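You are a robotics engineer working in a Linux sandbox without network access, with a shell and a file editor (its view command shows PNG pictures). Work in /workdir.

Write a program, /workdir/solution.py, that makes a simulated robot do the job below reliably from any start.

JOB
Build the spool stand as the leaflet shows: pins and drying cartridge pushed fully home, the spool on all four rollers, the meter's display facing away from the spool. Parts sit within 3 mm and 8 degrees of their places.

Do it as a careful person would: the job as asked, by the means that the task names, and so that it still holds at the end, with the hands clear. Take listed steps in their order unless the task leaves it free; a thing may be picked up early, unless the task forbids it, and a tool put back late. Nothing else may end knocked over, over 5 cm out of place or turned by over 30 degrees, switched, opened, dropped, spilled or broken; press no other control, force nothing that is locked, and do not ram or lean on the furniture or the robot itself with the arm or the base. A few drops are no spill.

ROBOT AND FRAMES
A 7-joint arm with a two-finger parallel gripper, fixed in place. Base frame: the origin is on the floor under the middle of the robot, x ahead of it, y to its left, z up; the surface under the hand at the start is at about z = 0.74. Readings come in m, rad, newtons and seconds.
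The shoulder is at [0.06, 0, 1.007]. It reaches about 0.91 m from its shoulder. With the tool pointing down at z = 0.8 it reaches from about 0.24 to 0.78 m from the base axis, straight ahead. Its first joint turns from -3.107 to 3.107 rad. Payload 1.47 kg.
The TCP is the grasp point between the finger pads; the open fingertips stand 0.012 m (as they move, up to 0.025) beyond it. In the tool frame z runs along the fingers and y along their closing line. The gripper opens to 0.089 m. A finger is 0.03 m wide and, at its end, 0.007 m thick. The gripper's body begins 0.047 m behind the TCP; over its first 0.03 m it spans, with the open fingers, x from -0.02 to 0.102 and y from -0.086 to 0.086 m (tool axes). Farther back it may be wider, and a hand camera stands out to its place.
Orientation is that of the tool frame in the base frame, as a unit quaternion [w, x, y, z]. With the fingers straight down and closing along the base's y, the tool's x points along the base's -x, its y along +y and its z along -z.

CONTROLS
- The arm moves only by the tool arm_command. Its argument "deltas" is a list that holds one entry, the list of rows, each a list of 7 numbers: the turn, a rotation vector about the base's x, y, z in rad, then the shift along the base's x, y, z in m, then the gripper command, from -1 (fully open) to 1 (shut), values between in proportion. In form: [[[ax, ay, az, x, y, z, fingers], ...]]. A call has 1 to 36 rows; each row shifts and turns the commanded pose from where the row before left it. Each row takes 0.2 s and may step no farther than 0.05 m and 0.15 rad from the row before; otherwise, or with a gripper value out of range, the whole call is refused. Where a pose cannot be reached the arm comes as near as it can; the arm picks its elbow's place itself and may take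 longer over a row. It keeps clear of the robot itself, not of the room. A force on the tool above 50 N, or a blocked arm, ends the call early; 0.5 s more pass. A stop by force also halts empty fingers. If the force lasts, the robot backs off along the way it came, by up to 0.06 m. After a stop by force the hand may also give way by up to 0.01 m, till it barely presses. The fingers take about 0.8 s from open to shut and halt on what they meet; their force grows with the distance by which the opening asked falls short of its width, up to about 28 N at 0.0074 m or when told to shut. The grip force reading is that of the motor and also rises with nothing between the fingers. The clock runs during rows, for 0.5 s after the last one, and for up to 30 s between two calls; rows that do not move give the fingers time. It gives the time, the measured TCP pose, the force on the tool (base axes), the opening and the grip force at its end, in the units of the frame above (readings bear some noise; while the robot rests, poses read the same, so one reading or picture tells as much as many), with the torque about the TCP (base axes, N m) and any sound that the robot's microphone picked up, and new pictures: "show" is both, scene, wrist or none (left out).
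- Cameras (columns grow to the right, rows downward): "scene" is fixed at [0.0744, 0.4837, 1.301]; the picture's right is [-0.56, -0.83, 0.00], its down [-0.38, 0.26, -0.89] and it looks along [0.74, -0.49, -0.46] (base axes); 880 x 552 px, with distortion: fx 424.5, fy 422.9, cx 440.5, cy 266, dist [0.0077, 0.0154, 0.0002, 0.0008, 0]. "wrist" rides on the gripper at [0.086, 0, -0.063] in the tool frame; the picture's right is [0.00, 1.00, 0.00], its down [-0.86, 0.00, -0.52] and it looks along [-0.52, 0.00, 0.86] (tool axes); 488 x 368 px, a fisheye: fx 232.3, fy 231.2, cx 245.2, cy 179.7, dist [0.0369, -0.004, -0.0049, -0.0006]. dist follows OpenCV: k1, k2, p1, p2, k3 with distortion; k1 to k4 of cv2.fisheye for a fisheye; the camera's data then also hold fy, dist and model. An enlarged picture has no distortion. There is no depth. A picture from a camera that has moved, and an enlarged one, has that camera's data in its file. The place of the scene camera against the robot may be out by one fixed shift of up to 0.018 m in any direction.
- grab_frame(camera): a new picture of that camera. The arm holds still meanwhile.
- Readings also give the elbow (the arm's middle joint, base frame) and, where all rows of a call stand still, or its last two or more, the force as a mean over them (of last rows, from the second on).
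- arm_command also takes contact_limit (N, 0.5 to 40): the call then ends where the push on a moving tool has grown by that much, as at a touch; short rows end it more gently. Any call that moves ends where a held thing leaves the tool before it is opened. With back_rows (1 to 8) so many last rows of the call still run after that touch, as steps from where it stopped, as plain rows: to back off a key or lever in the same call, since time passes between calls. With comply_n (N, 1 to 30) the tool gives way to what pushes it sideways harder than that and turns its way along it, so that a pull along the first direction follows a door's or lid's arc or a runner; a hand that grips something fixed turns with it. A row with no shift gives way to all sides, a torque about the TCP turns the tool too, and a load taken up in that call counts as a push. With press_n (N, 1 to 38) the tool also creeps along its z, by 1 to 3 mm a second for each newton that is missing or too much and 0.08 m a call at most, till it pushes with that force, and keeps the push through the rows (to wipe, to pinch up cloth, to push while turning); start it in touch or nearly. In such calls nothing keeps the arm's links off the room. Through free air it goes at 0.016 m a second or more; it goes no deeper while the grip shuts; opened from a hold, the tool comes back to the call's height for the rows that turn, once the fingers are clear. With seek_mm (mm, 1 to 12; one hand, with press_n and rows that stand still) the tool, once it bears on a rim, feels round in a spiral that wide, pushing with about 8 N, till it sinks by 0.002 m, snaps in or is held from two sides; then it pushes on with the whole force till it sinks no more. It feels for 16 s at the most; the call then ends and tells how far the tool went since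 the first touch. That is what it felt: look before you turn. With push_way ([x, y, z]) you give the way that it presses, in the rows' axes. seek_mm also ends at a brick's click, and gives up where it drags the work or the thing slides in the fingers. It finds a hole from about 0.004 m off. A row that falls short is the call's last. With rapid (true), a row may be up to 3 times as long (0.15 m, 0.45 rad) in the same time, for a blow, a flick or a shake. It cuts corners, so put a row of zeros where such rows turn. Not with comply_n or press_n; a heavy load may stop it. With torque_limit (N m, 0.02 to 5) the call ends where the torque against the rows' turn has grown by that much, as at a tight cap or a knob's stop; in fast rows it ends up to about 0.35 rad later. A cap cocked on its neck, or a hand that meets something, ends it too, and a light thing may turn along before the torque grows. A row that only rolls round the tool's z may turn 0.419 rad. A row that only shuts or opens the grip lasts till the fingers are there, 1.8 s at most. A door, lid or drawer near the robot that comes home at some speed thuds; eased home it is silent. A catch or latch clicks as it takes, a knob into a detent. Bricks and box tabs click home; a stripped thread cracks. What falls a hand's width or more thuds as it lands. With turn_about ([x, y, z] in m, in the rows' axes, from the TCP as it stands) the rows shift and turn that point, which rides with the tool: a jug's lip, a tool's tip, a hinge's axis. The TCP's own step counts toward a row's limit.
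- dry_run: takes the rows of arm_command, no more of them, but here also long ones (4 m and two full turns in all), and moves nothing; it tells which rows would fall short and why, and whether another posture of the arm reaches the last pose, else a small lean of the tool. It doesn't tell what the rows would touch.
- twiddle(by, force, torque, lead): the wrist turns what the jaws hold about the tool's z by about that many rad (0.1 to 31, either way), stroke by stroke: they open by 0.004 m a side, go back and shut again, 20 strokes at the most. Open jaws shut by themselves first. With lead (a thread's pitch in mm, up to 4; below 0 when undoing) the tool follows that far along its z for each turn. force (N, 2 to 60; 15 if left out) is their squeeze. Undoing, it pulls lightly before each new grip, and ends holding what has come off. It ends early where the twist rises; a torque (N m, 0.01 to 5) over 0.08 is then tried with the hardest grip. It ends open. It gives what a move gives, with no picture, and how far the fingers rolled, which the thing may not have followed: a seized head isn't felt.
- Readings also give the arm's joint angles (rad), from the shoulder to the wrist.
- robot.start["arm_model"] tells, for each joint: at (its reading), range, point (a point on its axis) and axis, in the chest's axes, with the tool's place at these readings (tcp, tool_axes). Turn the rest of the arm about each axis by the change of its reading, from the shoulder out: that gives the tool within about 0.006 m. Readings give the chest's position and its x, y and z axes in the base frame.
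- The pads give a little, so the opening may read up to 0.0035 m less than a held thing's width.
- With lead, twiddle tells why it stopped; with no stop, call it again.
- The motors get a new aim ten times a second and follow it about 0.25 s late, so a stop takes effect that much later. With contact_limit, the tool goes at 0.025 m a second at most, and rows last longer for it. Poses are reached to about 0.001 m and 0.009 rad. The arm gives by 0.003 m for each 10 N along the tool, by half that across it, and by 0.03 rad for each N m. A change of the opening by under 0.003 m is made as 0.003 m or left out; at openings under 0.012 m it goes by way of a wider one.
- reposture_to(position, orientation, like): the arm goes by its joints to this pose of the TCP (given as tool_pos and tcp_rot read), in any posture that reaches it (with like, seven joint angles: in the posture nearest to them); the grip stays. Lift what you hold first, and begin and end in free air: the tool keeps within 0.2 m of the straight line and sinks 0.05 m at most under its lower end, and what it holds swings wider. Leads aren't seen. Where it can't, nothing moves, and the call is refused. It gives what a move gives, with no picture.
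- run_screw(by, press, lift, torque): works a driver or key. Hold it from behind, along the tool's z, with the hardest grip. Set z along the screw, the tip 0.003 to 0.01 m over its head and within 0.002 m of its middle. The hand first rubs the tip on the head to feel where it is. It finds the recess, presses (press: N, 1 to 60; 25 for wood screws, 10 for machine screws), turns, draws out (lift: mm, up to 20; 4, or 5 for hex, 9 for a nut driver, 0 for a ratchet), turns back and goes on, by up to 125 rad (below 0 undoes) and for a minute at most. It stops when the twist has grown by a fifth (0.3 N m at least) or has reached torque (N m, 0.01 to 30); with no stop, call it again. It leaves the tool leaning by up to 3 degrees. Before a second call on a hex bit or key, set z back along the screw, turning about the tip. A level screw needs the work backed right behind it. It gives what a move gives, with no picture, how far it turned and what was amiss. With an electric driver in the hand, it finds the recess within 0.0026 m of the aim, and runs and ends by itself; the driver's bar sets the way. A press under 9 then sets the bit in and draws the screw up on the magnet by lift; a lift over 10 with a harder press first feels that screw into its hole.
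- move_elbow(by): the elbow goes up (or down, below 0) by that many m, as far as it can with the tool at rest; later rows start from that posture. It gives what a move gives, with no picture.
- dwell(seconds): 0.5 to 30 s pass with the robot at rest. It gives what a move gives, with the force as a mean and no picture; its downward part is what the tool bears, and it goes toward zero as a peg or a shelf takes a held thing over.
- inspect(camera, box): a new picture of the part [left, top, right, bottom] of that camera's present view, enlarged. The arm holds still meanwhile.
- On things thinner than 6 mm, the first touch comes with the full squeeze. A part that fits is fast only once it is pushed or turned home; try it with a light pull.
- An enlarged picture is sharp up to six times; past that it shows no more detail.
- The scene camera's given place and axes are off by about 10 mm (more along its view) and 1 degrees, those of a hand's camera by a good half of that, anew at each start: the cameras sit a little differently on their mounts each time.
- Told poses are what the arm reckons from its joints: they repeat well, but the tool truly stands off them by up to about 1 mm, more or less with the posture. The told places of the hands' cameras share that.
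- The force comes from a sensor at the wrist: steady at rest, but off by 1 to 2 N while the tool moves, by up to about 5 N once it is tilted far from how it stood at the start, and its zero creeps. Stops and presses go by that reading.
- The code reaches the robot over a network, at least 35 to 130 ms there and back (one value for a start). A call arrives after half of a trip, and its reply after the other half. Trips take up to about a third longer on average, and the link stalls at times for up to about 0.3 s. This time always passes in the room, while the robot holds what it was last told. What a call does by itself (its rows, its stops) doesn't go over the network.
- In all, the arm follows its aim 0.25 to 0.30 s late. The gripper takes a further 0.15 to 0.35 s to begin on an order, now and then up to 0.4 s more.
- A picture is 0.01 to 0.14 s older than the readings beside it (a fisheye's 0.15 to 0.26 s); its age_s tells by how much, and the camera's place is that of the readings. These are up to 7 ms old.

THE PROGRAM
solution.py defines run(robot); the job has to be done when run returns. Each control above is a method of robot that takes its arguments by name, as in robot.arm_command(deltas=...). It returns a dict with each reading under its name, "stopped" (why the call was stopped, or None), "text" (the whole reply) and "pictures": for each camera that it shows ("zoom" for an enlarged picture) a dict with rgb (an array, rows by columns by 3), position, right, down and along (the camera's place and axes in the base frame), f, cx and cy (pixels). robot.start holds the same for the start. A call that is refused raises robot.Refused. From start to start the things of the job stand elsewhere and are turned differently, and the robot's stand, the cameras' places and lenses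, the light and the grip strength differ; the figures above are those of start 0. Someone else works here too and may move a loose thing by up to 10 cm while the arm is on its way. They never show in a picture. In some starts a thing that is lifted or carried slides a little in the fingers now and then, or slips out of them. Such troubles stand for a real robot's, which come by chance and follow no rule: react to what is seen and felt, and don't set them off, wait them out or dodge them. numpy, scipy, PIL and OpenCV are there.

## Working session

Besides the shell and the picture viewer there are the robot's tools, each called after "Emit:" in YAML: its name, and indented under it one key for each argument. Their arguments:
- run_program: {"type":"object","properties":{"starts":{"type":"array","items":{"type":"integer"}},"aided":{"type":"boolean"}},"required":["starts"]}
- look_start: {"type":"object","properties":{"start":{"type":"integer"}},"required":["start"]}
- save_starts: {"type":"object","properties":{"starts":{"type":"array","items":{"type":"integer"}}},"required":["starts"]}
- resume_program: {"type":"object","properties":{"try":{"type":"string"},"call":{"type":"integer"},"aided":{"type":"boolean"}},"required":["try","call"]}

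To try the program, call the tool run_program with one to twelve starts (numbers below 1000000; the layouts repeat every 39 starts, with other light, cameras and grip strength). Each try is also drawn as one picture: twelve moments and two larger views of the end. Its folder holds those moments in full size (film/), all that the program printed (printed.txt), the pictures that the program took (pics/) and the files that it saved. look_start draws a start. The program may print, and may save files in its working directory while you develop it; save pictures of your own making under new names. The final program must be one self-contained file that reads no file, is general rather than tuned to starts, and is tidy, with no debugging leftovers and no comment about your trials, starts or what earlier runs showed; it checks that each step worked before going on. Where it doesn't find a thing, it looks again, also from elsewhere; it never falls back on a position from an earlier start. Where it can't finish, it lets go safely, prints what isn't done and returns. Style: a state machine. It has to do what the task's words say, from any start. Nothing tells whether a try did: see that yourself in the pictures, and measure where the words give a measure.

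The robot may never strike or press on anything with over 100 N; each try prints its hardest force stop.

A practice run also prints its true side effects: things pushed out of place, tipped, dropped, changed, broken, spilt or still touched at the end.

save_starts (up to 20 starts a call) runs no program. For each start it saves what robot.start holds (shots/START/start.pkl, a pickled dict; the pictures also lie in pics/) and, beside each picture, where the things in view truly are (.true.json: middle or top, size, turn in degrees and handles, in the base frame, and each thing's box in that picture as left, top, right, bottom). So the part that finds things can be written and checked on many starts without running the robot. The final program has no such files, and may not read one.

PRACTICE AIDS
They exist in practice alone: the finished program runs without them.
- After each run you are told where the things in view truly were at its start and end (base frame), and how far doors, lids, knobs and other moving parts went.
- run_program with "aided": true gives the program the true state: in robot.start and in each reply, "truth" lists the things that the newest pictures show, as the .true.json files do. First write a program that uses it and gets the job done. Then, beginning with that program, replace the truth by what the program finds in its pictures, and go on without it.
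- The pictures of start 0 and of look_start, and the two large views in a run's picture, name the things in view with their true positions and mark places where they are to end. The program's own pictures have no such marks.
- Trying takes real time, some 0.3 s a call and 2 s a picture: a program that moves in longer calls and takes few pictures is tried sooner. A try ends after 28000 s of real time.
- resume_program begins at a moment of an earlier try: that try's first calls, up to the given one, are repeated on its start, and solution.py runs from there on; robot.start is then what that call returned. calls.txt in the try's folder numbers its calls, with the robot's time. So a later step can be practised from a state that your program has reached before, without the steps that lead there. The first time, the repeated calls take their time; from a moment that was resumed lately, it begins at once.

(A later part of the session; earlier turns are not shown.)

```bash
cd /workdir && cat src/h_job.py
```

```text
# ---------------------------------------------------------------- the job

class Job:
    """A state machine: each state is a method that returns the next one."""

    def __init__(self, robot):
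        self.arm = Arm(robot)
        self.eyes = Eyes(self.arm)
        self.world = World(self.arm.chain)
        self.step = self.thing = self.grip = self.target = self.held = self.short = None
        self.tries, self.attempts, self.surveyed = Counter(), 0, False

    def run(self):
        state = self.locate
        while state:
            state = self.perform(state)

    def perform(self, state):
        """Runs one state; after a refused call, takes stock afresh."""
        try:
            return state()
        except self.arm.robot.Refused as refusal:
            print(f"The robot refused a call: {refusal}")
            self.arm.aim = self.arm.tool
            if not self.again("refusal", 3):
                return self.report
            return self.locate if self.world.table is None else self.survey

    def again(self, what, most):
        """Counts an attempt at something within the present step; tells whether it is still allowed."""
        key = (what, self.step and self.step.name)
        self.tries[key] += 1
        return self.tries[key] <= most

    @property
    def kind(self):
        return self.step.kind

    @property
    def way(self):
        """The direction in which the present part goes into its seat."""
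        return self.world.goal(self.step)[:3, 0] if self.kind.pushed else -Z

    # ------------------------------------------------------------ moving and looking

    def travel(self, goal, low=False):
        """Takes the hand to a pose by a free way; tells whether it got there."""
        arm, world = self.arm, self.world
        if goal is None or arm.chain.solve(goal, spare=0.02) is None:
            return False
        if arm.tangled(self.held is not None) and world.base is not None and self.again("untangle", 3):
            arm.rise(world.base[:3, 3])
        roll, trip = arm.joints[6], (arm.aim, goal, arm.opening, self.held is not None and (self.kind.shape, self.held))
        path = low and world.low_route(*trip, roll) or world.route(*trip, roll) or world.detour(*trip)
        if path is None:
            return False
        arrived = arm.move(*path[:-1])
        if not arrived and not arm.reading["stopped"]:
            arm.unwind(max(0, abs(arm.joints[6]) - 2.5))
            arm.shift(math.copysign(0.03, 0.45 - norm(arm.aim[:2, 3])) * outward(arm.aim[:3, 3]), contact_limit=4)
        arm.raise_elbow()
        if not near(arm.tool, arm.aim, 0.0018, 0.03):
            arm.aim = arm.tool
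        return arrived and (near(arm.aim, goal, MM, 0.001) or arm.move(goal, contact_limit=8))

    def face(self, point, distance, yaws=np.arange(-2.8, 2.9, 0.4), suits=lambda eye: True):
        """Aims the camera at a point, from a side (yaws count from straight out) with a free line of sight."""
        poses = [viewpoint(point, heading(point) + yaw, tilt, distance)
                 for yaw in yaws for tilt in (0, 0.26, 0.52, 0.78)]
        poses = [T for T in poses if suits(eye := apply(T, MOUNT[:3, 3])) and not self.world.hides(point, eye)]
        return self.travel(self.world.cheapest(poses, self.arm.opening, lambda T: np.zeros(3))[0])

    def overviews(self, middle, turns):
        """Pictures of the table from high up, round about a point."""
        views = []
        radius = norm(middle[:2])
        lean = math.atan((radius - max(0.47, radius - 0.14)) / 0.46)
        for yaw in np.clip(heading(middle) + np.array(turns), -1.5, 1.5):
            point = np.array([radius * math.cos(yaw), radius * math.sin(yaw), TABLE])
            if self.travel(viewpoint(point, yaw, 0.54 + lean, 0.46 / math.cos(lean))):
                views.append(self.eyes.frame())
        return views

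    def carried(self, view):
        """The held part, if any, as a shape with its pose at the time of a view."""
        return [] if self.held is None else [(self.kind.shape, view.tool @ self.held)]

    def sight_base(self, view):
        """Brings the base's pose up to date from a picture; a larger change has to be a surer one."""
        T, slack = flat(self.world.base), spread([4, 4, 0.5], [0.15, 0.15, 1.5])
        others = self.world.built()[1:] + self.carried(view)
        fits = [best_fit([view], BASE, fan(T, 2, 2), slack, 0.008, others, keep=2)]
        if fits[0].score < SURE_FIT:
            fits += [best_fit([view], BASE, fan(T, 2, 2), slack, 0.025, others, keep=2),
                     Fit([view], BASE, T, slack, others).polish()]
        fits = [fit for fit in fits if fit.seen > 0.05 and fit.sharp > 0.5
                and fit.score > FAIR_FIT + np.clip(100 * apart(fit.T, T)[0] - 0.1, 0, 0.4)]
        if fits:
            self.world.base = max(fits, key=lambda fit: fit.sharp).T
        return bool(fits)

    def sight_fitted(self, view, step):
        """The pose of a step's part from a picture, if it is in its seat or on the way in; else None."""
        kind, goal = step.kind, self.world.goal(step)
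        way = goal[:3, 0] if kind.pushed else -Z
        guesses = [moved(goal, -way * short) for short in np.arange(0, kind.entry, 0.006)]
        if kind is CARTRIDGE:
            guesses += [nudged(T, np.r_[0, 0, 0, unit(np.cross(way, Z)) * sag]) for T in guesses for sag in (0.05, 0.1)]
        slack = [4, kind.play, kind.play] if kind.pushed else [kind.play, kind.play, 3]
        fit = best_fit([view], kind.shape, guesses, doubt(kind, goal, slack, 1.5, goal[:3, :3]), 0.004,
                       self.world.built(step) + self.carried(view), keep=2 + len(guesses) // 7)
        return kind.like(fit.T, goal) if fit.score > GOOD_FIT else None

    def sight_held(self, view):
        """Brings the held part's pose in the hand up to date from a picture; tells whether it is about where it was."""
        kind, T, axes = self.kind, view.tool @ self.held, view.tool[:3, :3]
        others = self.world.built()
        fit = best_fit([view], kind.shape, [T], doubt(kind, T, [0.7, 0.3, 1.2], [0.7, 1, 0.7], axes), 0.002, others)
        loose = doubt(kind, T, [6, 0.5, 6], [1.5, 8, 1.5], axes)
        sunk = [moved(T, axes[:, 2] * by) for by in np.arange(0, 0.55 * kind.shape.radius, 0.006)]
        for starts, half, step, reach in (([T], 4, 2, 0.004), (sunk, 48, 6, 0.02)):
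            if fit.sharp < 0.8:
                guesses = [guess for S in starts for guess in fan(S, half, step, axes[:, 1], (view.tool - S)[:3, 3])]
                slid = best_fit([view], kind.shape, guesses, loose, reach, others, keep=3 + len(starts))
                margin = min(0.15, 0.03 + np.dot(apart(kind.like(slid.T, T), T), [30, 1.1]))
                if slid.sharp > fit.sharp + margin and slid.score > max(fit.score, GOOD_FIT + margin):
                    fit = slid
        if fit.score < FAIR_FIT:
            return False
        self.held = inv(view.tool) @ kind.like(fit.T, T)
        return near(view.tool @ self.held, T, 0.004, 0.09)

    def sight_seat(self, view):
        """Brings up to date what the present part is fitted to: the base, and for the cartridge the spool on it."""
        found = self.sight_base(view)
        if self.kind is CARTRIDGE and (T := self.sight_fitted(view, STEPS[-2])) is not None:
            self.world.seated["spool"] = inv(self.world.base) @ T
            return True
        return found

    def seat_view(self, wide=False):
        """A picture of the present part and its seat; a wide one, as for the large parts, takes in more of the base."""
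        part = self.arm.tool @ self.held if self.held is not None else self.world.goal(self.step)
        ends = part[:3, 3], self.world.goal(self.step)[:3, 3]
        margin = 0.05 if wide or self.kind is SPOOL else 0.035 if self.kind is CARTRIDGE else 0.02
        return self.eyes.zoom(np.mean(ends, axis=0), self.kind.shape.radius + margin + norm(ends[1] - ends[0]) / 2)

    def held_view(self):
        return self.eyes.zoom(apply(self.arm.tool, self.held[:3, 3]), self.kind.shape.radius + 0.02)

    def holding(self):
        return abs(self.arm.opening - self.grip.width) < 0.003 and self.arm.reading["grip_force"] > 4

    def tool_short_of_seat(self, distance):
        """The cartridge is kept high in the bore: rubbing on its floor would tip the spool and jam."""
        goal = self.kind.like(self.world.goal(self.step), self.arm.aim @ self.held)
        return moved(goal @ inv(self.held), Z * 0.0013 * (self.kind is CARTRIDGE) - self.way * distance)

    def layings(self):
        """Ways to lay the held part down; if it has turned just a little in the fingers, it will right itself."""
        meant = inv(self.grip.T)
        held = meant if near(meant, self.held, 0.005, 0.1) else self.held
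        return self.world.layings(self.kind, held, self.grip.opening)

    def way_left(self):
        """How far the held part still is from its seat, along its way in."""
        return (self.world.goal(self.step)[:3, 3] - apply(self.arm.tool, self.held[:3, 3])) @ self.way

    # ------------------------------------------------------------ states: finding things

    def locate(self):
        """Rises into the working posture and looks for the base."""
        arm, world = self.arm, self.world
        views = [View(p, table_gain(p["rgb"], self.eyes.gain)) for p in arm.robot.start["pictures"].values()]
        patches = [(area, *point) for view in views for point, area in blobs(view, [BLUE], 15) if area > 3000]
        middle = np.array(max(patches)[1:]) if patches else arm.tool[:3, 3]
        middle = np.r_[unit(middle[:2]) * np.clip(norm(middle[:2]), 0.45, 0.7), TABLE]
        arm.rise(middle)
        for yaw in (0, -0.6, 0.6, -1.2, 1.2):
            world.base = find_base(self.overviews(middle, [yaw]), [])
            if world.base is not None:
                return self.calibrate
        return self.give_up

    def calibrate(self):
        """Views the base from several sides to learn how the camera sits on the hand."""
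        middle = self.world.base[:3, 3] + Z * 0.02
        views = [self.eyes.zoom(middle, 0.14) for yaw in (-2, -0.7, 0.7, 2) if self.face(middle, 0.3, [yaw])]
        base = self.eyes.calibrate(views, self.world.base)
        if base is None:
            return self.locate if self.again("calibrate", 3) else self.give_up
        self.world.base = base
        return self.survey

    def survey(self):
        """Looks over the whole table: finds the base again, and every part that is still to be fitted."""
        world = self.world
        if not self.again("survey", 9):
            return self.give_up
        count = 3 + (self.tries["survey", self.step and self.step.name] - 1) % 3
        views = self.overviews(world.base[:3, 3], np.linspace(1, -1, count) * (0.2 * count - 0.1))
        base = find_base(views, self.carried(views[0])) if views else None
        if base is None or (plan := chart(views)).sum() < 1000:
            return self.survey
        if self.held is None:
            world.table, world.bare_spots = map_table(plan)
            if (leaflet := find_leaflet(plan, world.inland)) is not None:
                world.leaflet = leaflet
        if not near(base, world.base, 0.006, 0.04):
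            world.base, middle = base, base[:3, 3] + Z * 0.02
            if self.face(middle, 0.33):
                self.sight_base(self.eyes.zoom(middle, 0.14))
        for kind in KINDS:
            self.take_stock(kind, views)
        self.surveyed = True
        if any(self.missing(kind) for kind in KINDS) and self.again("search", 2):
            return self.survey
        return self.choose if self.held is None else self.carry

    def missing(self, kind):
        """How many parts of a kind are neither fitted, nor held, nor known to lie somewhere."""
        wanted = sum(step.kind is kind and step.name not in self.world.seated for step in STEPS)
        known = sum(thing.kind is kind for thing in self.world.loose) + (self.held is not None and self.kind is kind)
        return max(0, wanted - known)

    def take_stock(self, kind, views):
        """Forgets the parts of a kind that are gone from their places, and looks closely at new ones."""
        world = self.world
        screens = [] if world.leaflet is None else [(LEAFLET, world.leaflet)]
        spots = [(point, view) for view in views for point, area in blobs(view, kind.tones, kind.stored.height)
                 if kind.areas[0] < area < kind.areas[1] and world.inland(point) > -0.02
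                 and view.shows(point[None], screens + self.carried(view))[0]]
        close = 0.01 + 0.6 * kind.shape.radius
        world.loose = [thing for thing in world.loose if thing.kind is not kind
                       or any(norm((point - thing.T[:3, 3])[:2]) < close for point, _ in spots)]

        def rank(spot):
            point, view = spot
            witnesses = {witness for other, witness in spots if norm(other - point) < close}
            return world.unlikely(kind, point), -len(witnesses), norm(point - view.eye)

        tried, most = [], self.missing(kind) + 4
        for point, view in sorted(spots, key=rank):
            parts = world.built()[1:] + [(thing.kind.shape, thing.T) for thing in world.loose]
            if (self.missing(kind) and len(tried) < most and all(norm(point - p) > close for p in tried)
                    and view.shows(point[None], parts)[0]):
                tried.append(point)
                self.examine(kind, point)

    def examine(self, kind, point):
        """Looks closely for a part near a point, from a second side too unless it is in its holder, and notes it."""
        world, views, thing = self.world, [], None

        def suits(eye):
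            if thing and kind is METER and facing(views[0].eye, thing.T) < 0.45:
                return facing(eye, thing.T) > 0.48
            return all(angle(eye - point, view.eye - point) > 0.5 for view in views)

        while (len(views) < 2 and not (thing and thing.stored)
               and self.face(point, 0.22 + kind.shape.radius, suits=suits)):
            views.append(self.eyes.zoom(point, 0.025 + 1.3 * kind.shape.radius))
            thing = identify(views, kind, point, world.floors(point), world.built() + self.carried(views[-1]))
        if thing and all(apart(thing.T, T)[0] > 0.008 for shape, T in world.solids() if shape is kind.shape):
            thing.front_known = kind is not METER or settle_display(views, thing)
            world.loose.append(thing)

    # ------------------------------------------------------------ states: taking a part

    def choose(self):
        """Takes up the leaflet's next step, and picks the part and the grip for it."""
        world = self.world
        self.step = next((step for step in STEPS if step.name not in world.seated), None)
        if self.step is None:
            return self.review if self.again("review", 2) else self.park
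        if self.surveyed:
            return self.draw_base
        goal = world.goal(self.step)
        things = [thing for thing in world.loose if thing.kind is self.kind]
        entered = [thing for thing in things if world.partly_in(self.step, thing.T)]
        if entered and self.kind.pushed:
            world.loose.remove(entered[0])
            return self.check
        plans = [(*world.grasping(thing, goal), thing) for thing in things if thing.front_known]
        if not plans or min(plan[2] for plan in plans) == math.inf:
            world.loose = [thing for thing in world.loose if thing not in things]
            return self.survey
        self.grip, self.target, _, self.thing = min(plans, key=lambda plan: plan[2] + apart(plan[3].T, goal)[0])
        return self.reach

    def draw_base(self):
        """If that eases the work still to do, takes hold of the base and slides it a little."""
        arm, world = self.arm, self.world
        self.surveyed, plan = False, world.drawing()
        if plan is None or not self.again("draw", 2):
            return self.choose
        shift, grip = plan
        arm.set_opening(grip.opening)
        if (self.travel(backed(world.base @ grip.T, STAND_OFF))
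                and self.sight_base(self.eyes.zoom(apply(world.base, grip.T[:3, 3]), 0.1))):
            T = world.base @ grip.T
            if arm.move(backed(T, STAND_OFF - 0.005), T, step=0.015, contact_limit=4):
                arm.squeeze(grip.width)
                arm.shift(shift, step=0.005, contact_limit=15)
                arm.set_opening(grip.opening)
            arm.move(backed(arm.aim, STAND_OFF), step=0.015)
        return self.survey

    def reach(self):
        """Goes to just short of the part and looks at it again."""
        arm, thing = self.arm, self.thing
        arm.set_opening(self.grip.opening)
        if not self.again("reach", 10):
            return self.give_up
        if self.travel(backed(self.target, STAND_OFF)):
            view = self.eyes.zoom(thing.T[:3, 3], 0.012 + 1.2 * thing.kind.shape.radius)
            fit = refit([view], thing, self.world.built(), 0.012)
            if fit.score > GOOD_FIT:
                T = thing.kind.like(fit.T, thing.T)
                stayed = near(T, thing.T, 0.005, 0.08)
                self.target, thing.T = T @ inv(thing.T) @ self.target, T
                return self.grasp if stayed else self.choose
        self.world.loose.remove(thing)
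        return self.survey

    def grasp(self):
        """Closes on the part."""
        arm, thing = self.arm, self.thing
        self.world.loose.remove(thing)
        arm.move(backed(self.target, STAND_OFF - 0.005), self.target, step=0.015, contact_limit=4)
        if apart(arm.tool, self.target)[0] < 0.003:
            arm.squeeze(self.grip.width)
            if self.holding():
                self.held, self.attempts = inv(self.target) @ thing.T, 0
                self.world.empty_holders += thing.holder()
                return self.lift
            arm.set_opening(self.grip.opening)
        arm.move(backed(arm.aim, STAND_OFF), step=0.015)
        return self.survey

    def lift(self):
        """Lifts the part out and sees how it has come to lie in the hand."""
        self.arm.shift(Z * 0.02, step=0.008)
        if self.holding():
            self.sight_held(self.held_view())
        return self.carry

    def lost(self):
        """The part has left the fingers: looks for it."""
        print(f"The {self.kind.name} slipped out of the fingers.")
        self.held = None
        self.arm.set_opening(self.grip.opening)
        self.arm.shift(Z * 0.03)
        return self.survey

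    # ------------------------------------------------------------ states: fitting a part

    def carry(self):
        """Brings the part over its seat, unless it is held too badly for that."""
        kind, world = self.kind, self.world
        if not self.holding():
            return self.lost
        if not self.again("carry", 14):
            return self.give_up
        home = world.placing(kind, world.goal(self.step), self.held, self.grip.opening)[0]
        if home is None or self.attempts >= 4 or abs((self.held - inv(self.grip.T))[0, 3]) > 0.016:
            return self.set_down
        arrived = self.travel(moved(home, -self.way * (kind.entry + HOVER)), low=True)
        return self.lost if not self.holding() else self.align if arrived else self.survey

    def align(self):
        """Sees how the part lies in the hand and where its seat is; holds it just before that and looks once more."""
        self.attempts += 1
        if not self.sight_held(self.held_view()):
            return self.carry
        if not self.sight_seat(self.seat_view(wide=True)):
            return self.survey
        self.arm.move(self.tool_short_of_seat(self.kind.entry + 0.005), step=0.015, contact_limit=5)
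        if self.holding() and self.sight_held(view := self.seat_view()) and self.sight_seat(view):
            return self.slide_in if self.kind.pushed else self.lower_in
        self.arm.shift(-self.way * HOVER)
        return self.carry

    def lower_in(self):
        """Lowers the part into its seat; where it stops on the rim, feels round for the opening."""
        arm, kind = self.arm, self.kind
        arm.move(self.tool_short_of_seat(kind.entry + 0.002), step=0.002)
        for _ in range(2):
            if self.way_left() > 0.0015:
                arm.move(self.tool_short_of_seat(-0.002), step=0.0015, contact_limit=4)
        if self.way_left() > 0.6 * kind.entry and self.holding():
            arm.seek(-Z, 6, 3)
        for force in (4, 12):
            if 0.0015 < self.way_left() < kind.entry - 0.003:
                arm.shift(-Z * (self.way_left() + 0.002 + force * 0.0003), step=0.002, contact_limit=force)
        if not self.holding():
            return self.lost
        view, held = self.seat_view(), self.held
        self.sight_seat(view)
        self.sight_held(view)
        if self.way_left() < 0.0025:
            return self.release
        self.held = held
        arm.shift(Z * (kind.entry + HOVER - self.way_left()), step=0.01)
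        return self.carry

    def slide_in(self):
        """Pushes the part in from the side in stages, watching that what takes it is not pushed away.

        The first push is aimed a hair away from the base's middle, the way the base would yield.
        """
        arm, kind = self.arm, self.kind
        aside = self.world.base[:3, 1] * 0.008 * self.step.seat[1, 3]
        arm.move(moved(self.tool_short_of_seat(kind.entry + 0.002), aside))
        left = kind.entry
        for share in (0.22, 0.38, 0.3, 0.3):
            stage = max(left - share * kind.entry, -0.0005)
            arm.move(moved(self.tool_short_of_seat(stage), aside), step=0.004, contact_limit=6)
            if not self.holding():
                return self.lost
            view = self.seat_view()
            self.sight_seat(view)
            self.sight_held(view)
            left, aside = self.way_left(), 0
            if left < 0.001 or left > stage + 0.003:
                break
        if left < kind.entry / 2:
            return self.release
        arm.shift(-self.way * (kind.entry - left + HOVER), step=0.005)
        return self.carry

    def release(self):
        """Lets go and draws the hand back."""
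        arm = self.arm
        arm.set_opening(self.grip.opening)
        self.held = None
        arm.move(backed(arm.aim, 0.015), backed(arm.aim, STAND_OFF), step=0.015)
        return self.check

    def check(self):
        """Looks, from more sides if need be, whether the part sits where it belongs."""
        world, kind, step = self.world, self.kind, self.step
        T = None
        for yaws in (None, (0, -1, 1), (-2, 2)):
            if T is None and (yaws is None or self.face(world.goal(step)[:3, 3], 0.2 + kind.shape.radius, yaws)):
                world.seated[step.name] = inv(world.base) @ world.goal(step)
                view = self.seat_view()
                if self.sight_seat(view):
                    T = self.sight_fitted(view, step)
                del world.seated[step.name]
        if T is None or not self.again("check", 8):
            return self.survey
        goal, thing = world.goal(step), Thing(kind, T)
        if kind is METER and self.face(T[:3, 3], 0.24, suits=lambda eye: facing(eye, T) > 0.48):
            settle_display([self.eyes.zoom(T[:3, 3], 0.05)], thing)
        distance, turned = apart(thing.T, goal)
        self.short = max(0.0, (goal - T)[:3, 3] @ self.way)
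        if kind.pushed and world.partly_in(step, T):
            if self.again("first press", 1) or (self.short > 0.001 and self.again("press", 2)):
                return self.press_home
        if distance < 0.0025 and turned < 0.1:
            world.seated[step.name] = inv(world.base) @ T
            print(f"Fitted: {step.name}, {distance / MM:.1f} mm and {math.degrees(turned):.1f} degrees off.")
        else:
            world.loose.append(thing)
        return self.choose

    def press_home(self):
        """Squeezes the part and what takes it between the fingers, so that nothing else is pushed along."""
        arm, width, short = self.arm, self.kind.squeezes[0].width, self.short
        T, _, opening = self.world.squeezing(self.step, short)

        def stage(left):
            return moved(T, self.way * (short - left) / 2 + Z * (tip_depth(width + left) - tip_depth(opening)))

        arm.set_opening(opening)
        if T is not None and self.travel(backed(T, STAND_OFF)):
            if arm.move(T, step=0.005, contact_limit=4):
                for left in np.arange(short - 0.002, 0, -0.003):
                    arm.move(stage(left))
                    arm.set_opening(width + left + 0.002)
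                arm.move(stage(0))
                arm.set_opening(0)
                arm.set_opening(arm.opening + 0.007)
            arm.move(backed(arm.aim, STAND_OFF), step=0.015)
        return self.check

    def set_down(self):
        """Lays the part on the table in a way that lets it be taken better."""
        world, goal = self.world, self.world.goal(self.step)
        best, least = None, 2 * REGRASP + 1
        for thing, T in itertools.islice(self.layings(), 40):
            if least >= REGRASP and (cost := world.grasping(thing, goal)[2]) < least - 1:
                best, least = T, cost
        return self.survey if best is not None and self.again("set down", 4) and self.lay(best) else self.give_up

    def lay(self, T):
        """Lowers the held part at a tool pose until it touches, and lets go."""
        arm = self.arm
        if not self.travel(moved(T, Z * HOVER), low=True) and self.holding() and norm((arm.tool - T)[:2, 3]) > 0.01:
            return False
        if self.holding():
            arm.shift(-Z * 2 * HOVER, step=0.002, contact_limit=3)
        self.release()
        return True

    # ------------------------------------------------------------ states: ending

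    def review(self):
        """Looks at the finished stand from several sides, and takes up again any step whose seat shows no part."""
        world = self.world
        middle = apply(world.base, [0, 0, 0.06])
        doubted = {step.name: False for step in STEPS if step.kind is not ROLLER}
        for yaw in (0, -1, 1, -2, 2, -2.6, 2.6):
            if doubted and self.face(middle, 0.3, [yaw]) and self.sight_base(view := self.eyes.zoom(middle, 0.15)):
                for step in (step for step in STEPS if step.name in doubted):
                    goal, T = world.goal(step), self.sight_fitted(view, step)
                    doubted[step.name] |= Outline(view, step.kind.shape, goal, world.built(step)).seen > 0.2
                    if T is not None and apart(T, goal)[0] < 0.003:
                        del doubted[step.name]
        world.seated = {name: T for name, T in world.seated.items() if not doubted.get(name)}
        return self.choose if any(doubted.values()) else self.park

    def give_up(self):
        """Lays down what the hand still holds: on a bare spot, or else on what lies under the hand."""
        arm = self.arm
        if self.held is not None and not any(self.lay(T) for _, T in itertools.islice(self.layings(), 4)):
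            arm.rise(self.world.base[:3, 3])
            if not any(self.lay(T) for _, T in itertools.islice(self.layings(), 8)):
                arm.shift(Z * (TABLE - arm.aim[2, 3]), step=0.004, contact_limit=3)
                if arm.reading["stopped"]:
                    self.release()
        return self.park

    def park(self):
        """Takes the hand up and away."""
        self.arm.shift(Z * np.clip(1.0 - self.arm.aim[2, 3], 0, 0.15))
        return self.report

    def report(self):
        """Tells what is not done."""
        missing = [step.name for step in STEPS if step.name not in self.world.seated]
        print("Not done: " + ", ".join(missing) + "." if missing else "The spool stand is built.")


def run(robot):
    Job(robot).run()
```

```bash
cd /workdir && cat src/e_parts.py src/f_world.py
```

```text
# ---------------------------------------------------------------- the parts and the leaflet's steps

Grip = namedtuple("Grip", "T width opening cost")
Rest = namedtuple("Rest", "rotation height period")
Holder = namedtuple("Holder", "height xs ys top plate")
Step = namedtuple("Step", "name kind seat")
UPRIGHT, ON_END, ON_FACE = np.eye(3), turn(Y * math.pi / 2), turn(X * math.pi / 2)
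PIN_LYING, GUIDE_ON_EDGE = turn(Y * 0.168), turn(Y * 1.539)
HOLDER_PLATE = 4.5
LEANS = (0, 15, 30, 45)
BOTH_WAYS = (0, -15, 15, -30, 30, -45, 45)


def grips(point, forward, width, leans, beyond, room=99, cost=0.0):
    """Ways to hold a part at a point, in its own axes (mm, degrees).

    The fingers come down leaning towards forward, end beyond the point, and stay within room of it on that side.
    """
    found = []
    for lean in np.radians(leans):
        s, c = math.sin(lean), math.cos(lean)
        approach, across = forward * s - Z * c, forward * c + Z * s
        depth = min(beyond, (room - 3 * c) / s) if s > 0 else beyond
        back = max(0, 16 - (room - depth * s) / abs(c))
        place = (np.array(point) + approach * depth - across * back) * MM - approach * tip_depth(width * MM)
        found += [Grip(pose(np.c_[x, np.cross(approach, x), approach], place), width * MM, (width + 12) * MM, cost)
                  for x in (across, -across)]
    return found


def rescues(point, forward, width, beyond):
    """Ways to take a part out of a tight spot: with the middle or either edge of the fingers."""
    edges = [grip for way in (forward, -forward) for grip in grips(point, way, width, (0, 10, 25, 40), beyond, 4.5, 3)]
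    return grips(point, forward, width, [0], beyond, cost=2.5) + edges


def lying(rotation, found):
    """Grips that are given for a part as it lies turned, in the part's own axes."""
    return [grip._replace(T=pose(rotation.T) @ grip.T) for grip in found]


class Kind:
    """What is known of a sort of part. Round parts lie along their x axis; lengths are given in mm.

    areas bound its patch in a picture, entry is its way from first touch to home, play its slack in the seat,
    rests are the ways it can lie, and squeezes are the grips that press it home against what takes it.
    """

    def __init__(self, name, shape, tones, areas, entry, play, rests, grips, holder=None, squeezes=(),
                 is_round=False, reversible=False):
        self.name, self.shape, self.tones, self.areas = name, shape, tones, areas
        self.entry, self.play, self.rests, self.squeezes = entry * MM, play, rests, squeezes
        narrow = [grip._replace(opening=grip.width + 4.5 * MM, cost=grip.cost + 2) for grip in grips]
        self.grips = sorted(grips + narrow, key=lambda grip: grip.cost)
        self.is_round, self.pushed = is_round, bool(squeezes)
        rolls = np.radians(np.arange(0, 360, 10)) if is_round else [0]
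        self.twins = [level((0, 0, 0), yaw) @ pose(turn(X * roll))
                      for yaw in ([0, math.pi] if reversible else [0]) for roll in rolls]
        self.holder, self.stored = None, rests[0]
        if holder:
            floor = -holder.height
            self.holder = Shape([(PLAIN, box(holder.xs, holder.ys, (floor, holder.top))),
                                 (PLAIN, box(*holder.plate, (floor, floor + HOLDER_PLATE)))], step=2)
            self.stored = Rest(UPRIGHT, holder.height, 180 if reversible else 360)

    def like(self, T, other):
        """Of the poses that look the same as T, the one nearest to the other."""
        T = min((T @ twin for twin in self.twins), key=lambda twin: -np.trace(twin[:3, :3].T @ other[:3, :3]))
        return pose(swing(other[:3, 0], T[:3, 0]) @ other[:3, :3], T[:3, 3]) if self.is_round else T


ROLLER = Kind("roller", roller_shape(), [ORANGE], (90, 1100), entry=24.5, play=0.6, is_round=True, reversible=True,
              rests=[Rest(UPRIGHT, 15, 180), Rest(ON_END, 6, 1)],
              holder=Holder(23.6, (-9.5, 9.5), (-10.5, 10.5), -9, [(-30, 30), (-27, 27)]),
              grips=grips((0, 0, 0), X, 30, LEANS[:2], 12) + grips((0, 0, 0), X, 30, LEANS, 8, cost=0.4)
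              + grips((0, 0, 0), X, 30, (30, 45, 60), 8, 4.8, 1)
              + rescues((0, 0, 0), X, 30, 4) + rescues((0, 0, 8), Y, 12, 6)
              + lying(ON_END, rescues((0, 0, 2), X, 30, 4)))
PIN = Kind("pin", pin_shape(), [YELLOW], (60, 500), entry=25, play=0.25, is_round=True,
           rests=[Rest(UPRIGHT, 8, 360), Rest(PIN_LYING, 6.8, 360), Rest(ON_END.T, 19, 1)],
           holder=Holder(23.5, (-16, 14), (-4.5, 4.5), -4, [(-41, 99), (-28, 28)]),
           grips=grips((-12.5, 0, 0), X, 16, [0], 10, 4.5) + grips((-12.5, 0, 0), X, 16, LEANS, 6, 4.5, 0.3)
           + rescues((-12.5, 0, 0), X, 16, 3.5) + lying(ON_END.T, rescues((0, 0, 13), X, 8, 7))
           + [grip for rotation in (UPRIGHT, PIN_LYING) for grip in lying(rotation, rescues((0, 0, 0), Y, 38, 3.5))],
           squeezes=grips((-0.5, 0, 4), Y, 37, [0], 0))
GUIDE = Kind("guide", guide_shape(), [GREEN], (120, 2000), entry=12, play=0.4, reversible=True,
             rests=[Rest(UPRIGHT, 37, 180), Rest(ON_FACE, 6, 360), Rest(GUIDE_ON_EDGE, 10.2, 360)],
             holder=Holder(41.5, (-12.3, 12.3), (-9.3, 9.3), -28.5, [(-30, 30), (-26, 26)]),
             grips=grips((0, 0, 26), X, 12, LEANS, 14) + grips((0, 0, 18), X, 12, (45, 60, 90), 8, 8, 1)
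             + grips((0, 0, 2), Y, 18, (45, 60, 85), 4.5, 4.8, 1)
             + lying(ON_FACE, rescues((0, 0, 2), Y, 18, 4)) + lying(GUIDE_ON_EDGE, rescues((0, 0, 4), X, 12, 5)))
METER = Kind("meter", meter_shape(), [DARK], (280, 1900), entry=8, play=0.4,
             rests=[Rest(UPRIGHT, 16, 180), Rest(ON_FACE, 7, 360), Rest(ON_END, 16, 360),
                    Rest(ON_FACE @ ON_FACE, 16, 180)],
             grips=grips((0, 0, 6), X, 14, BOTH_WAYS[:3], 8) + grips((0, 0, 8), X, 14, BOTH_WAYS[3:], 3, cost=0.3)
             + grips((0, 0, 2), X, 14, (-60, 60, -90, 90, -135, 135, -150, 150), 2, cost=1)
             + grips((0, 0, 6), Y, 32, BOTH_WAYS[:5], 7, cost=0.5)
             + [grip for side in (-Y, Y) for grip in grips((0, 0, 13), side, 32, (38, 45, 60, 85), 5, 5.8, 1)]
             + [grip for face in (ON_FACE, ON_FACE.T) for grip in lying(face, rescues(face @ Z * 4 + Z * 2, Y, 32, 4))]
             + [grip for end in (ON_END, ON_END.T) for grip in lying(end, rescues(end @ Z * 4 + Z * 9, X, 14, 5))])
SPOOL = Kind("spool", spool_shape(), [RED, BLACK], (3500, 26000), entry=8, play=1.5, is_round=True, reversible=True,
             rests=[Rest(UPRIGHT, 70, 180), Rest(ON_END, 21.8, 1)],
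             holder=Holder(87.5, (-40, 40), (-50, 50), -57, [(-40, 40), (-50, 50)]),
             grips=grips((0, 0, 48), Y, 44, [0], 18))
CARTRIDGE = Kind("cartridge", cartridge_shape(), [WHITE, PALE], (1200, 3800), entry=40, play=1, is_round=True,
                 rests=[Rest(turn(Y * 0.108), 27.7, 360), Rest(ON_END, 29.5, 1)],
                 holder=Holder(36, (-11, 32), (-27, 27), -20, [(-23, 32), (-27, 27)]),
                 grips=grips((-21.5, 0, 0), X, 24, LEANS + (60,), 12, 6.5)
                 + grips((-25, 0, 0), X, 24, (0, 7), 4.5, 4.5, 1),
                 squeezes=grips((9.8, 0, 23), Y, 47, [0], 0))
KINDS = [SPOOL, CARTRIDGE, ROLLER, PIN, GUIDE, METER]


def seat(x, y, z, yaw=0.0):
    return level(np.array([x, y, z]) * MM, yaw)


FORKS = [(side, y) for y in FORK_ROWS for side in (-1, 1)]
HUB_Y = sum(FORK_ROWS) / 2
HUB_Z = AXLE_Z - 1 + math.sqrt(82.5 ** 2 - (FORK_ROWS[1] - HUB_Y) ** 2)
STEPS = [*(Step(f"roller {n + 1}", ROLLER, seat(side * FORK_X, y, AXLE_Z - 1.3)) for n, (side, y) in enumerate(FORKS)),
         *(Step(f"pin {n + 1}", PIN, seat(side * (FORK_OUTSIDE - 6), y, AXLE_Z, math.pi * (side > 0)))
           for n, (side, y) in enumerate(FORKS)),
         Step("guide", GUIDE, seat(*GUIDE_SOCKET, PLATE_Z + 37)),
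         Step("meter", METER, seat(*METER_SOCKET, PLATE_Z + 16)),
         Step("spool", SPOOL, seat(0, HUB_Y, HUB_Z)),
         Step("cartridge", CARTRIDGE, seat(11.4, HUB_Y, HUB_Z - 0.9, math.pi))]

BASE_GRIPS = [*(grip for y in FORK_ROWS for grip in grips((0, y, AXLE_Z), Y, 2 * FORK_OUTSIDE, BOTH_WAYS[:5], 10)),
              *grips((*GUIDE_SOCKET, 19.5), X, 18.6, [0], 5.5, cost=1),
              *grips((*GUIDE_SOCKET, 19.5), Y, 24.6, [0], 5.5, cost=1)]
GUIDED_GRIPS = grips((*GUIDE_SOCKET, PLATE_Z + 63), X, 12, BOTH_WAYS[:5], 14)


# ---------------------------------------------------------------- the work place and ways through it

FAR = 0.02
STAND_OFF = 0.05
HOVER = 0.012
REGRASP = 20
TILT = 0.6


class Thing:
    """A loose part: it lies in one of its usual ways (settled), perhaps in its holder, or anyhow."""

    def __init__(self, kind, T, settled=False, stored=False):
        self.kind, self.T, self.settled, self.stored = kind, T, settled, stored
        self.front_known = True

    def holder(self):
        return [(self.kind.holder, level(self.T[:3, 3], heading(self.T[:3, 0])))] if self.stored else []


def backed(T, distance):
    """A tool pose drawn back along the fingers."""
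    return moved(T, -distance * T[:3, 2])


def lean_cost(T):
    lean = angle(T[:3, 2], -Z)
    return (lean / 0.55) ** 2 if lean < 1.2 else math.inf


def gap_between(shape, T, solids):
    """The least distance, up to FAR, from a shape to the table and to some solids."""
    least = min(FAR, apply(T, shape.hull)[:, 2].min() - TABLE)
    for other, place in solids:
        there = inv(place) @ T
        if least > 0 and norm(apply(there, shape.middle) - other.middle) < shape.radius + other.radius + FAR:
            for a, b, b_in_a in ((other, shape, there), (shape, other, inv(there))):
                points = apply(b_in_a, b.sparse)
                points = points[((points > a.hull.min(0) - FAR) & (points < a.hull.max(0) + FAR)).all(1)]
                least = a.gaps(points, FAR).min(initial=least) if len(points) else least
    return least


def standing_cost(kind, grip):
    """The cost of setting a part upright on the bare table with a grip."""
    T = pose(kind.rests[0].rotation, Z * (TABLE + kind.rests[0].height * MM)) @ grip.T
    return lean_cost(T) if min(gap_between(shape, T, []) for shape in hand_shapes(40)) > MM else math.inf


class Relief:
    """A height map of the table and some solids, all grown by a margin."""
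    CELL = 0.003
    STEPS = np.arange(-1.2, 1.2, CELL) + CELL / 2

    def __init__(self, solids, margin):
        self.heights = np.full((len(self.STEPS),) * 2, TABLE + margin)
        for shape, T in solids:
            for corners, planes in zip(shape.corners, shape.planes):
                corners, (a, b, c, d) = apply(T, corners), (planes @ inv(T)).T
                xs, ys = map(slice, self.cells(corners.min(0) - margin), self.cells(corners.max(0) + margin) + 1)
                c = np.where(abs(c) < 1e-6, 1e-6, c)
                z = (margin - d - self.STEPS[xs, None, None] * a - self.STEPS[ys, None] * b) / c
                top, bottom = z[..., c > 0].min(-1), z[..., c < 0].max(-1)
                self.heights[xs, ys] = np.maximum(self.heights[xs, ys], np.where(top > bottom, top, 0))

    def cells(self, points):
        return np.clip(np.round((points[..., :2] - self.STEPS[0]) / self.CELL), 0, len(self.STEPS) - 1).astype(int)

    def under(self, points):
        cells = self.cells(points)
        return self.heights[cells[..., 0], cells[..., 1]]


class World:
    """Where things are believed to be, and where the hand can go among them."""

    def __init__(self, chain):
        self.chain = chain
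        self.base = self.leaflet = self.table = None
        self.loose, self.empty_holders, self.bare_spots = [], [], []
        self.seated = {}

    def built(self, without=None):
        """The base and the parts on it, as shapes with their poses."""
        parts = [(step.kind.shape, self.base @ self.seated[step.name]) for step in STEPS
                 if step.name in self.seated and step is not without]
        return [] if self.base is None else [(BASE, self.base)] + parts

    def around(self):
        """All else on the table, as shapes with their poses."""
        leaflet = [] if self.leaflet is None else [(LEAFLET, self.leaflet)]
        holders = [holder for thing in self.loose for holder in thing.holder()] + self.empty_holders
        return leaflet + holders + [(thing.kind.shape, thing.T) for thing in self.loose]

    def solids(self):
        return self.built() + self.around()

    def partly_in(self, step, T):
        """Whether a part at T has entered the seat of a step."""
        goal = self.goal(step)
        way, offset = goal[:3, 0] if step.kind.pushed else -Z, (goal - T)[:3, 3]
        return norm(np.cross(offset, way)) < 0.003 and offset @ way < step.kind.entry - 0.003

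    def floors(self, point):
        """The heights of what a part near a point may be lying on."""
        on_base = bool((abs(apply(inv(self.base), point)[:2]) < [0.07, 0.11]).all())
        on_holder = any(norm((T[:3, 3] - point)[:2]) < 0.09 for _, T in self.empty_holders)
        return TABLE + np.array([0] + [PLATE_Z] * on_base + [HOLDER_PLATE] * on_holder) * MM

    def inland(self, point):
        """How far a point lies inside the table's edge."""
        return cv2.pointPolygonTest(self.table, (float(point[0]), float(point[1])), True)

    def unlikely(self, kind, point):
        """Whether a patch of a kind's colour may well be the table's edge, or a shadow on another part's holder."""
        spot = [(*point[:2], TABLE + 0.002)]
        return self.inland(point) < 0.015 or not kind.holder and any(
            shape.gaps(apply(inv(T), spot), FAR)[0] < 0.008 for shape, T in self.around())

    def goal(self, step):
        """Where a step's part belongs; the cartridge goes by where the spool really sits."""
        if step.kind is CARTRIDGE and "spool" in self.seated:
            return self.base @ self.seated["spool"] @ inv(STEPS[-2].seat) @ step.seat
        return self.base @ step.seat

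    def hides(self, point, eye):
        """Whether something tall stands in or near a line of sight."""
        return any(shape.crosses(apply(inv(T), [point]), apply(inv(T), eye), 0.3, 0.015)[0]
                   for shape, T in self.solids() if shape in (LEAFLET, SPOOL.shape, GUIDE.shape))

    def gaps(self, T, opening, solids):
        hand = hand_shapes(round(opening / MM))
        return gap_between(hand.fingers, T, solids), gap_between(hand.bulk, T, solids)

    def clearance(self, T, opening, load):
        """The least gap that the hand leaves at a pose, with a load (a shape and its pose in the hand) if given."""
        solids = self.solids()
        return min(*self.gaps(T, opening, solids), gap_between(load[0], T @ load[1], solids) if load else FAR)

    def strain(self, T, opening, back):
        """The cost of working at a tool pose that is come to from a little way back; infinite if it can't be."""
        if apply(T, hand_shapes(round(opening / MM)).fingers.hull)[:, 2].min() < TABLE + 0.5 * MM:
            return math.inf
        postures = [self.chain.solve(there, spare=0.05) for there in (moved(T, back + Z * 0.03), moved(T, back), T)]
        if any(joints is None for joints in postures):
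            return math.inf
        solids = self.solids()
        fingers, bulk = np.min([self.gaps(moved(T, back * t), opening, solids) for t in (0, 0.5, 1)], axis=0)
        if fingers < 0.3 * MM or bulk < 1.5 * MM:
            return math.inf
        twisted, stretched = (postures[-1][6] / 3) ** 4, max(0, 1.0 - postures[-1][3])
        tight = fingers < 0.8 * MM or bulk < 3 * MM or not all(self.chain.has_spare(j, 0.17) for j in postures)
        blind = self.hides(apply(T, Z * 0.025), apply(T, MOUNT[:3, 3]))
        return 0.3 * twisted + 0.5 * stretched + 0.6 * (1 - bulk / FAR) ** 2 + 0.6 * blind + 4 * tight

    def cheapest(self, poses, opening, back=lambda T: -STAND_OFF * T[:3, 2], limit=math.inf):
        """Of some tool poses, the best one to work at and its cost; no pose if all cost more than the limit."""
        best = None
        for T in sorted(poses, key=lean_cost):
            if lean_cost(T) >= limit:
                break
            cost = lean_cost(T) + self.strain(T, opening, back(T))
            if cost < limit:
                best, limit = T, cost
        return best, (math.inf if best is None else limit)

    def placing(self, kind, goal, held, opening, limit=math.inf):
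        """The best tool pose that brings a part, held so in the hand, to a goal."""
        way = goal[:3, 0] if kind.pushed else -Z
        return self.cheapest([goal @ twin @ inv(held) for twin in kind.twins], opening,
                             lambda T: -way * (kind.entry + HOVER), limit)

    def grasping(self, thing, goal):
        """The best grip that takes a part, its tool pose, and the cost.

        The cost counts a REGRASP if the grip can't go on to the goal, and two if it can't even set the part upright.
        """
        kind, best, limit = thing.kind, (None, None), math.inf
        upright = kind.like(thing.T, level((0, 0, 0), heading(thing.T[:3, 0])))
        for grip in kind.grips:
            poses = [upright @ twin @ grip.T for twin in kind.twins]
            T, cost = self.cheapest(poses, grip.opening, limit=limit - grip.cost)
            if T is not None:
                cost += grip.cost
                placing = self.placing(kind, goal, inv(grip.T), grip.opening, limit - cost)[1]
                cost += min(placing, REGRASP + min(standing_cost(kind, grip), REGRASP))
                if cost < limit:
                    best, limit = (grip, T), cost
        return *best, limit

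    def squeezing(self, step, short):
        """The best tool pose to squeeze home a part that is so short of its seat, the cost, and the opening for it."""
        goal, squeezes = self.goal(step), step.kind.squeezes
        opening = min(WIDEST, squeezes[0].width + 1.25 * short + 0.007)
        shift = -goal[:3, 0] * short / 2 - Z * (tip_depth(squeezes[0].width) - tip_depth(opening))
        return *self.cheapest([moved(goal @ grip.T, shift) for grip in squeezes], opening), opening

    def shifted(self, shift):
        """A copy in which the base stands somewhere else."""
        trial = copy.copy(self)
        trial.base, trial.seated = moved(self.base, shift), dict(self.seated)
        return trial

    def hardship(self, shift):
        """The mean cost of the work still to do on the base, if it were shifted so, give or take a little."""
        total = 0.0
        for error in (X, Y, -X, -Y):
            trial = self.shifted(shift + 0.007 * error)
            for step in (step for step in STEPS if step.name not in self.seated):
                kind, least = step.kind, REGRASP
                taken = [thing for thing in trial.loose if thing.kind is kind]
                trial.loose = [thing for thing in trial.loose if thing not in taken]
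                trial.empty_holders = trial.empty_holders + [holder for thing in taken for holder in thing.holder()]
                for grip in kind.grips[:12]:
                    cost = trial.placing(kind, trial.goal(step), inv(grip.T), grip.opening, least - grip.cost)[1]
                    least = min(least, cost + grip.cost)
                total += least + (min(trial.squeezing(step, 0.002)[1], 5) if kind.pushed else 0)
                trial.seated[step.name] = step.seat
        return total / 4

    def drawing(self):
        """A short slide for the base and the grip for it, if it stands barely within reach or too near to something."""
        best, least, others = None, self.hardship(np.zeros(3)) - 1.5, self.around()
        relief, inland = Relief(others, 0.008), min(0.13, self.inland(self.base[:3, 3]))
        holds = GUIDED_GRIPS if "guide" in self.seated else BASE_GRIPS
        for length, yaw in itertools.product((0.03, 0.045, 0.015), np.radians([0, -40, 40, -80, 80, -130, 130, 180])):
            shift = turn(Z * yaw) @ outward(self.base[:3, 3]) * -length
            trial = self.shifted(shift)
            free = (relief.under(apply(trial.base, BASE.sparse)).max() < TABLE + 0.009
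                    and gap_between(BASE, moved(self.base, shift / 2), others) > MM
                    and self.inland(trial.base[:3, 3]) > inland)
            if least > 3.5 and free and (cost := self.hardship(shift)) < least:
                costs = [grip.cost + max(world.cheapest([world.base @ grip.T], grip.opening)[1]
                                         for world in (self, trial)) for grip in holds]
                if min(costs) < math.inf:
                    best, least = (shift, holds[np.argmin(costs)]), cost
        return best

    def layings(self, kind, held, opening):
        """Ways to lay a held part on bare table: the part as it would lie, and the tool's pose.

        A pin may be let go with its tip raised, as it then sinks down by itself.
        """
        handy = outward(self.base[:3, 3]) * 0.45
        spots = [spot for spot in self.bare_spots if norm(spot[:2]) > 0.33 and self.inland(spot) > 0.09
                 and all(norm((spot - thing.T[:3, 3])[:2]) > 0.05 + thing.kind.shape.radius for thing in self.loose)]
        flips = [turn(Z * flip) for flip in ((0, math.pi) if kind is METER else (0,))]
        ways = [(rest, flip, 0) for rest in kind.rests for flip in flips]
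        ways += [(kind.rests[1], UPRIGHT, 0.85)] if kind is PIN else []
        for spot in sorted(spots, key=lambda spot: norm((spot - handy)[:2]))[:24:4]:
            for (rest, flip, raised), yaw in itertools.product(ways, np.radians(np.arange(0, 360, 45))):
                there = level(spot + Z * rest.height * MM, yaw) @ pose(rest.rotation @ flip)
                goal = there @ pose(turn(Y * -raised))
                goal = moved(goal, Z * (TABLE + 0.003 - apply(goal, kind.shape.hull)[:, 2].min()))
                T = self.cheapest([goal @ twin @ inv(held) for twin in kind.twins], opening)[0]
                if T is not None and gap_between(kind.shape, moved(goal, Z * FAR), self.solids()) > 0.01:
                    yield Thing(kind, there, True), T

    def turning(self, start, goal, roll):
        """The tool's turn to a goal, from the last joint's angle roll: about the upright, and in its own axes."""
        joints = self.chain.solve(goal, spare=0)
        spin = wrap(self.chain.bearing(goal[:3, 3]) - self.chain.bearing(start[:3, 3])) - (joints[6] - roll)
        D = goal[:3, :3] @ start[:3, :3].T
        spin += wrap(math.atan2(D[1, 0] - D[0, 1], D[0, 0] + D[1, 1]) - spin)
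        return spin, turn_of(start[:3, :3].T @ turn(-Z * spin) @ goal[:3, :3])

    def route(self, start, goal, opening, load, roll):
        """Poses that lead up, across and down to a goal, as low as is clear."""
        spin, rest = self.turning(start, goal, roll)

        def clear(T, margin, laden):
            return self.clearance(T, opening, laden and load) > margin

        def pull(T):
            """How far a pose has to be drawn towards the robot to be well within reach."""
            return next((by for by in np.arange(0, 0.24, 0.02)
                         if self.chain.solve(moved(T, (0.01 - by) * outward(T[:3, 3])), spare=0) is not None), 0.06)

        lowest = max(start[2, 3], goal[2, 3])
        for height in np.arange(lowest, max(lowest, 1.12) + 0.01, 0.025):
            a, b = np.r_[start[:2, 3], height], np.r_[goal[:2, 3], height]
            count = 2 + int(max(norm(b - a) / 0.035, (abs(spin) + norm(rest)) / 0.135))
            across = []
            for t in np.linspace(0, 1, count):
                place = a + t * (b - a)
                place[:2] *= max(1.0, min(0.32, norm(a[:2]), norm(b[:2])) / norm(place[:2]))
                across.append(pose(turn(Z * spin * t) @ start[:3, :3] @ turn(rest * t), place))
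            pulls = (np.array([pull(T) for T in across]) - 0.02 * abs(np.subtract.outer(*[range(count)] * 2))).max(1)
            across = [moved(T, -by * outward(T[:3, 3])) for T, by in zip(across, pulls)]
            if (all(self.chain.solve(T, spare=0) is not None and clear(T, 0.015, True) for T in across)
                    and all(clear(T, 0, norm((T - start)[:2, 3]) > MM) for T in between(start, across[0], 0.02))
                    and all(clear(T, 0, True) for T in between(across[-1], goal, 0.02))):
                return across + [goal]
        return None

    def detour(self, start, goal, opening, load):
        """Poses that lead to a goal by any free way, found by growing branches from both ends to random poses."""
        lifted = between(start, moved(start, Z * 0.03), 0.015)
        margin = np.clip(min(self.clearance(T, opening, load) for T in (lifted[-1], goal)) - MM, 2 * MM, 0.01)
        trees, random = ([lifted], [[goal]]), np.random.default_rng(0)

        def free(T):
            return self.chain.solve(T, spare=0.05) is not None and self.clearance(T, opening, load) > margin

        def grow(tree, target):
            path = min(tree, key=lambda path: np.dot(apart(path[-1], target), [1, 0.1]))
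            tree.append(path + list(itertools.takewhile(free, between(path[-1], target, 0.015))))
            return tree[-1][-1]

        for n in range(200):
            place = (start + random.random() * (goal - start))[:3, 3] + random.normal([0, 0, 0.08], 0.07)
            lean = turn(unit(np.cross(place, Z)) * random.uniform(0, 0.6))
            end = grow(trees[n % 2], pose(lean @ hand_down(random.uniform(-math.pi, math.pi)), place))
            if max(apart(grow(trees[1 - n % 2], end), end)) < MM:
                return trees[0][-1] + trees[1][-1][::-1]
        return None

    def low_route(self, start, goal, opening, load, roll):
        """Poses that carry a load just over the table, round or over what is in the way, so that it can't fall far.

        A roller is tilted on the way where the arm allows it: if it fell, it would topple rather than roll off.
        """
        relief, (spin, rest) = Relief(self.solids(), 0.005 + 0.2 * load[0].radius), self.turning(start, goal, roll)
        hand, way = hand_shapes(round(opening / MM)), (goal - start)[:3, 3]
        shares = np.linspace(0, 1, 24 + int(max(norm(way) / 0.005, (abs(spin) + norm(rest)) / 0.05)))
        body, ways = np.vstack([hand.fingers.sparse, hand.bulk.sparse, apply(load[1], load[0].sparse)]), []

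        def rotation(t, tilt):
            return turn(Z * spin * t) @ start[:3, :3] @ turn(rest * t) @ turn(Y * tilt * min(1, 8 * t, 8 - 8 * t))

        for tilt in (0, TILT, -TILT) if load[0] is ROLLER.shape else (0,):
            rotations = np.array([rotation(t, tilt) for t in shares])
            turned = np.array([norm(turn_of(b @ a.T)) for a, b in zip(rotations, rotations[1:])])
            points = body @ rotations.transpose(0, 2, 1)
            for bow, skew in [(0, 1), *itertools.product(norm(way) * np.linspace(-0.6, 0.6, 10), (0.6, 1, 1.7))]:
                places = start[:3, 3] + np.outer(shares, way)
                places += np.outer(bow * np.sin(math.pi * shares ** skew), unit(np.cross(Z, way)))
                least = (relief.under(points + places[:, None]) - points[..., 2]).max(1) + 0.003
                least[[0, -1]] = np.maximum(least[[0, -1]], places[[0, -1], 2])
                run = np.r_[0, np.cumsum(np.maximum(norm(np.diff(places[:, :2], axis=0), axis=1), 0.05 * turned))]
                places[:, 2] = (least - 1.5 * abs(run[:, None] - run)).max(1)
                rows = np.maximum(norm(np.diff(places, axis=0), axis=1) / 0.018, turned / 0.13)
                falls = places[:, 2] + points[..., 2].min(1) - TABLE
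                brink = np.exp([-max(0, self.inland(place)) / 0.05 for place in places])
                risk = (3 * falls + brink) * (0.4 if tilt else 1)
                ways.append((rows @ risk[1:], tilt, places, np.r_[0, np.cumsum(rows)]))
        for _, tilt, places, rows in sorted(ways, key=lambda way: way[0]):
            picks = np.interp(np.linspace(0, rows[-1], 2 + int(rows[-1])), rows, shares)
            path = [pose(rotation(t, tilt), [np.interp(t, shares, c) for c in places.T]) for t in picks]
            if all(self.chain.solve(T, spare=0.2 if tilt else 0.03) is not None for T in path[1:-1]):
                return between(start, path[0], 0.008) + path + [goal]
        return None
```

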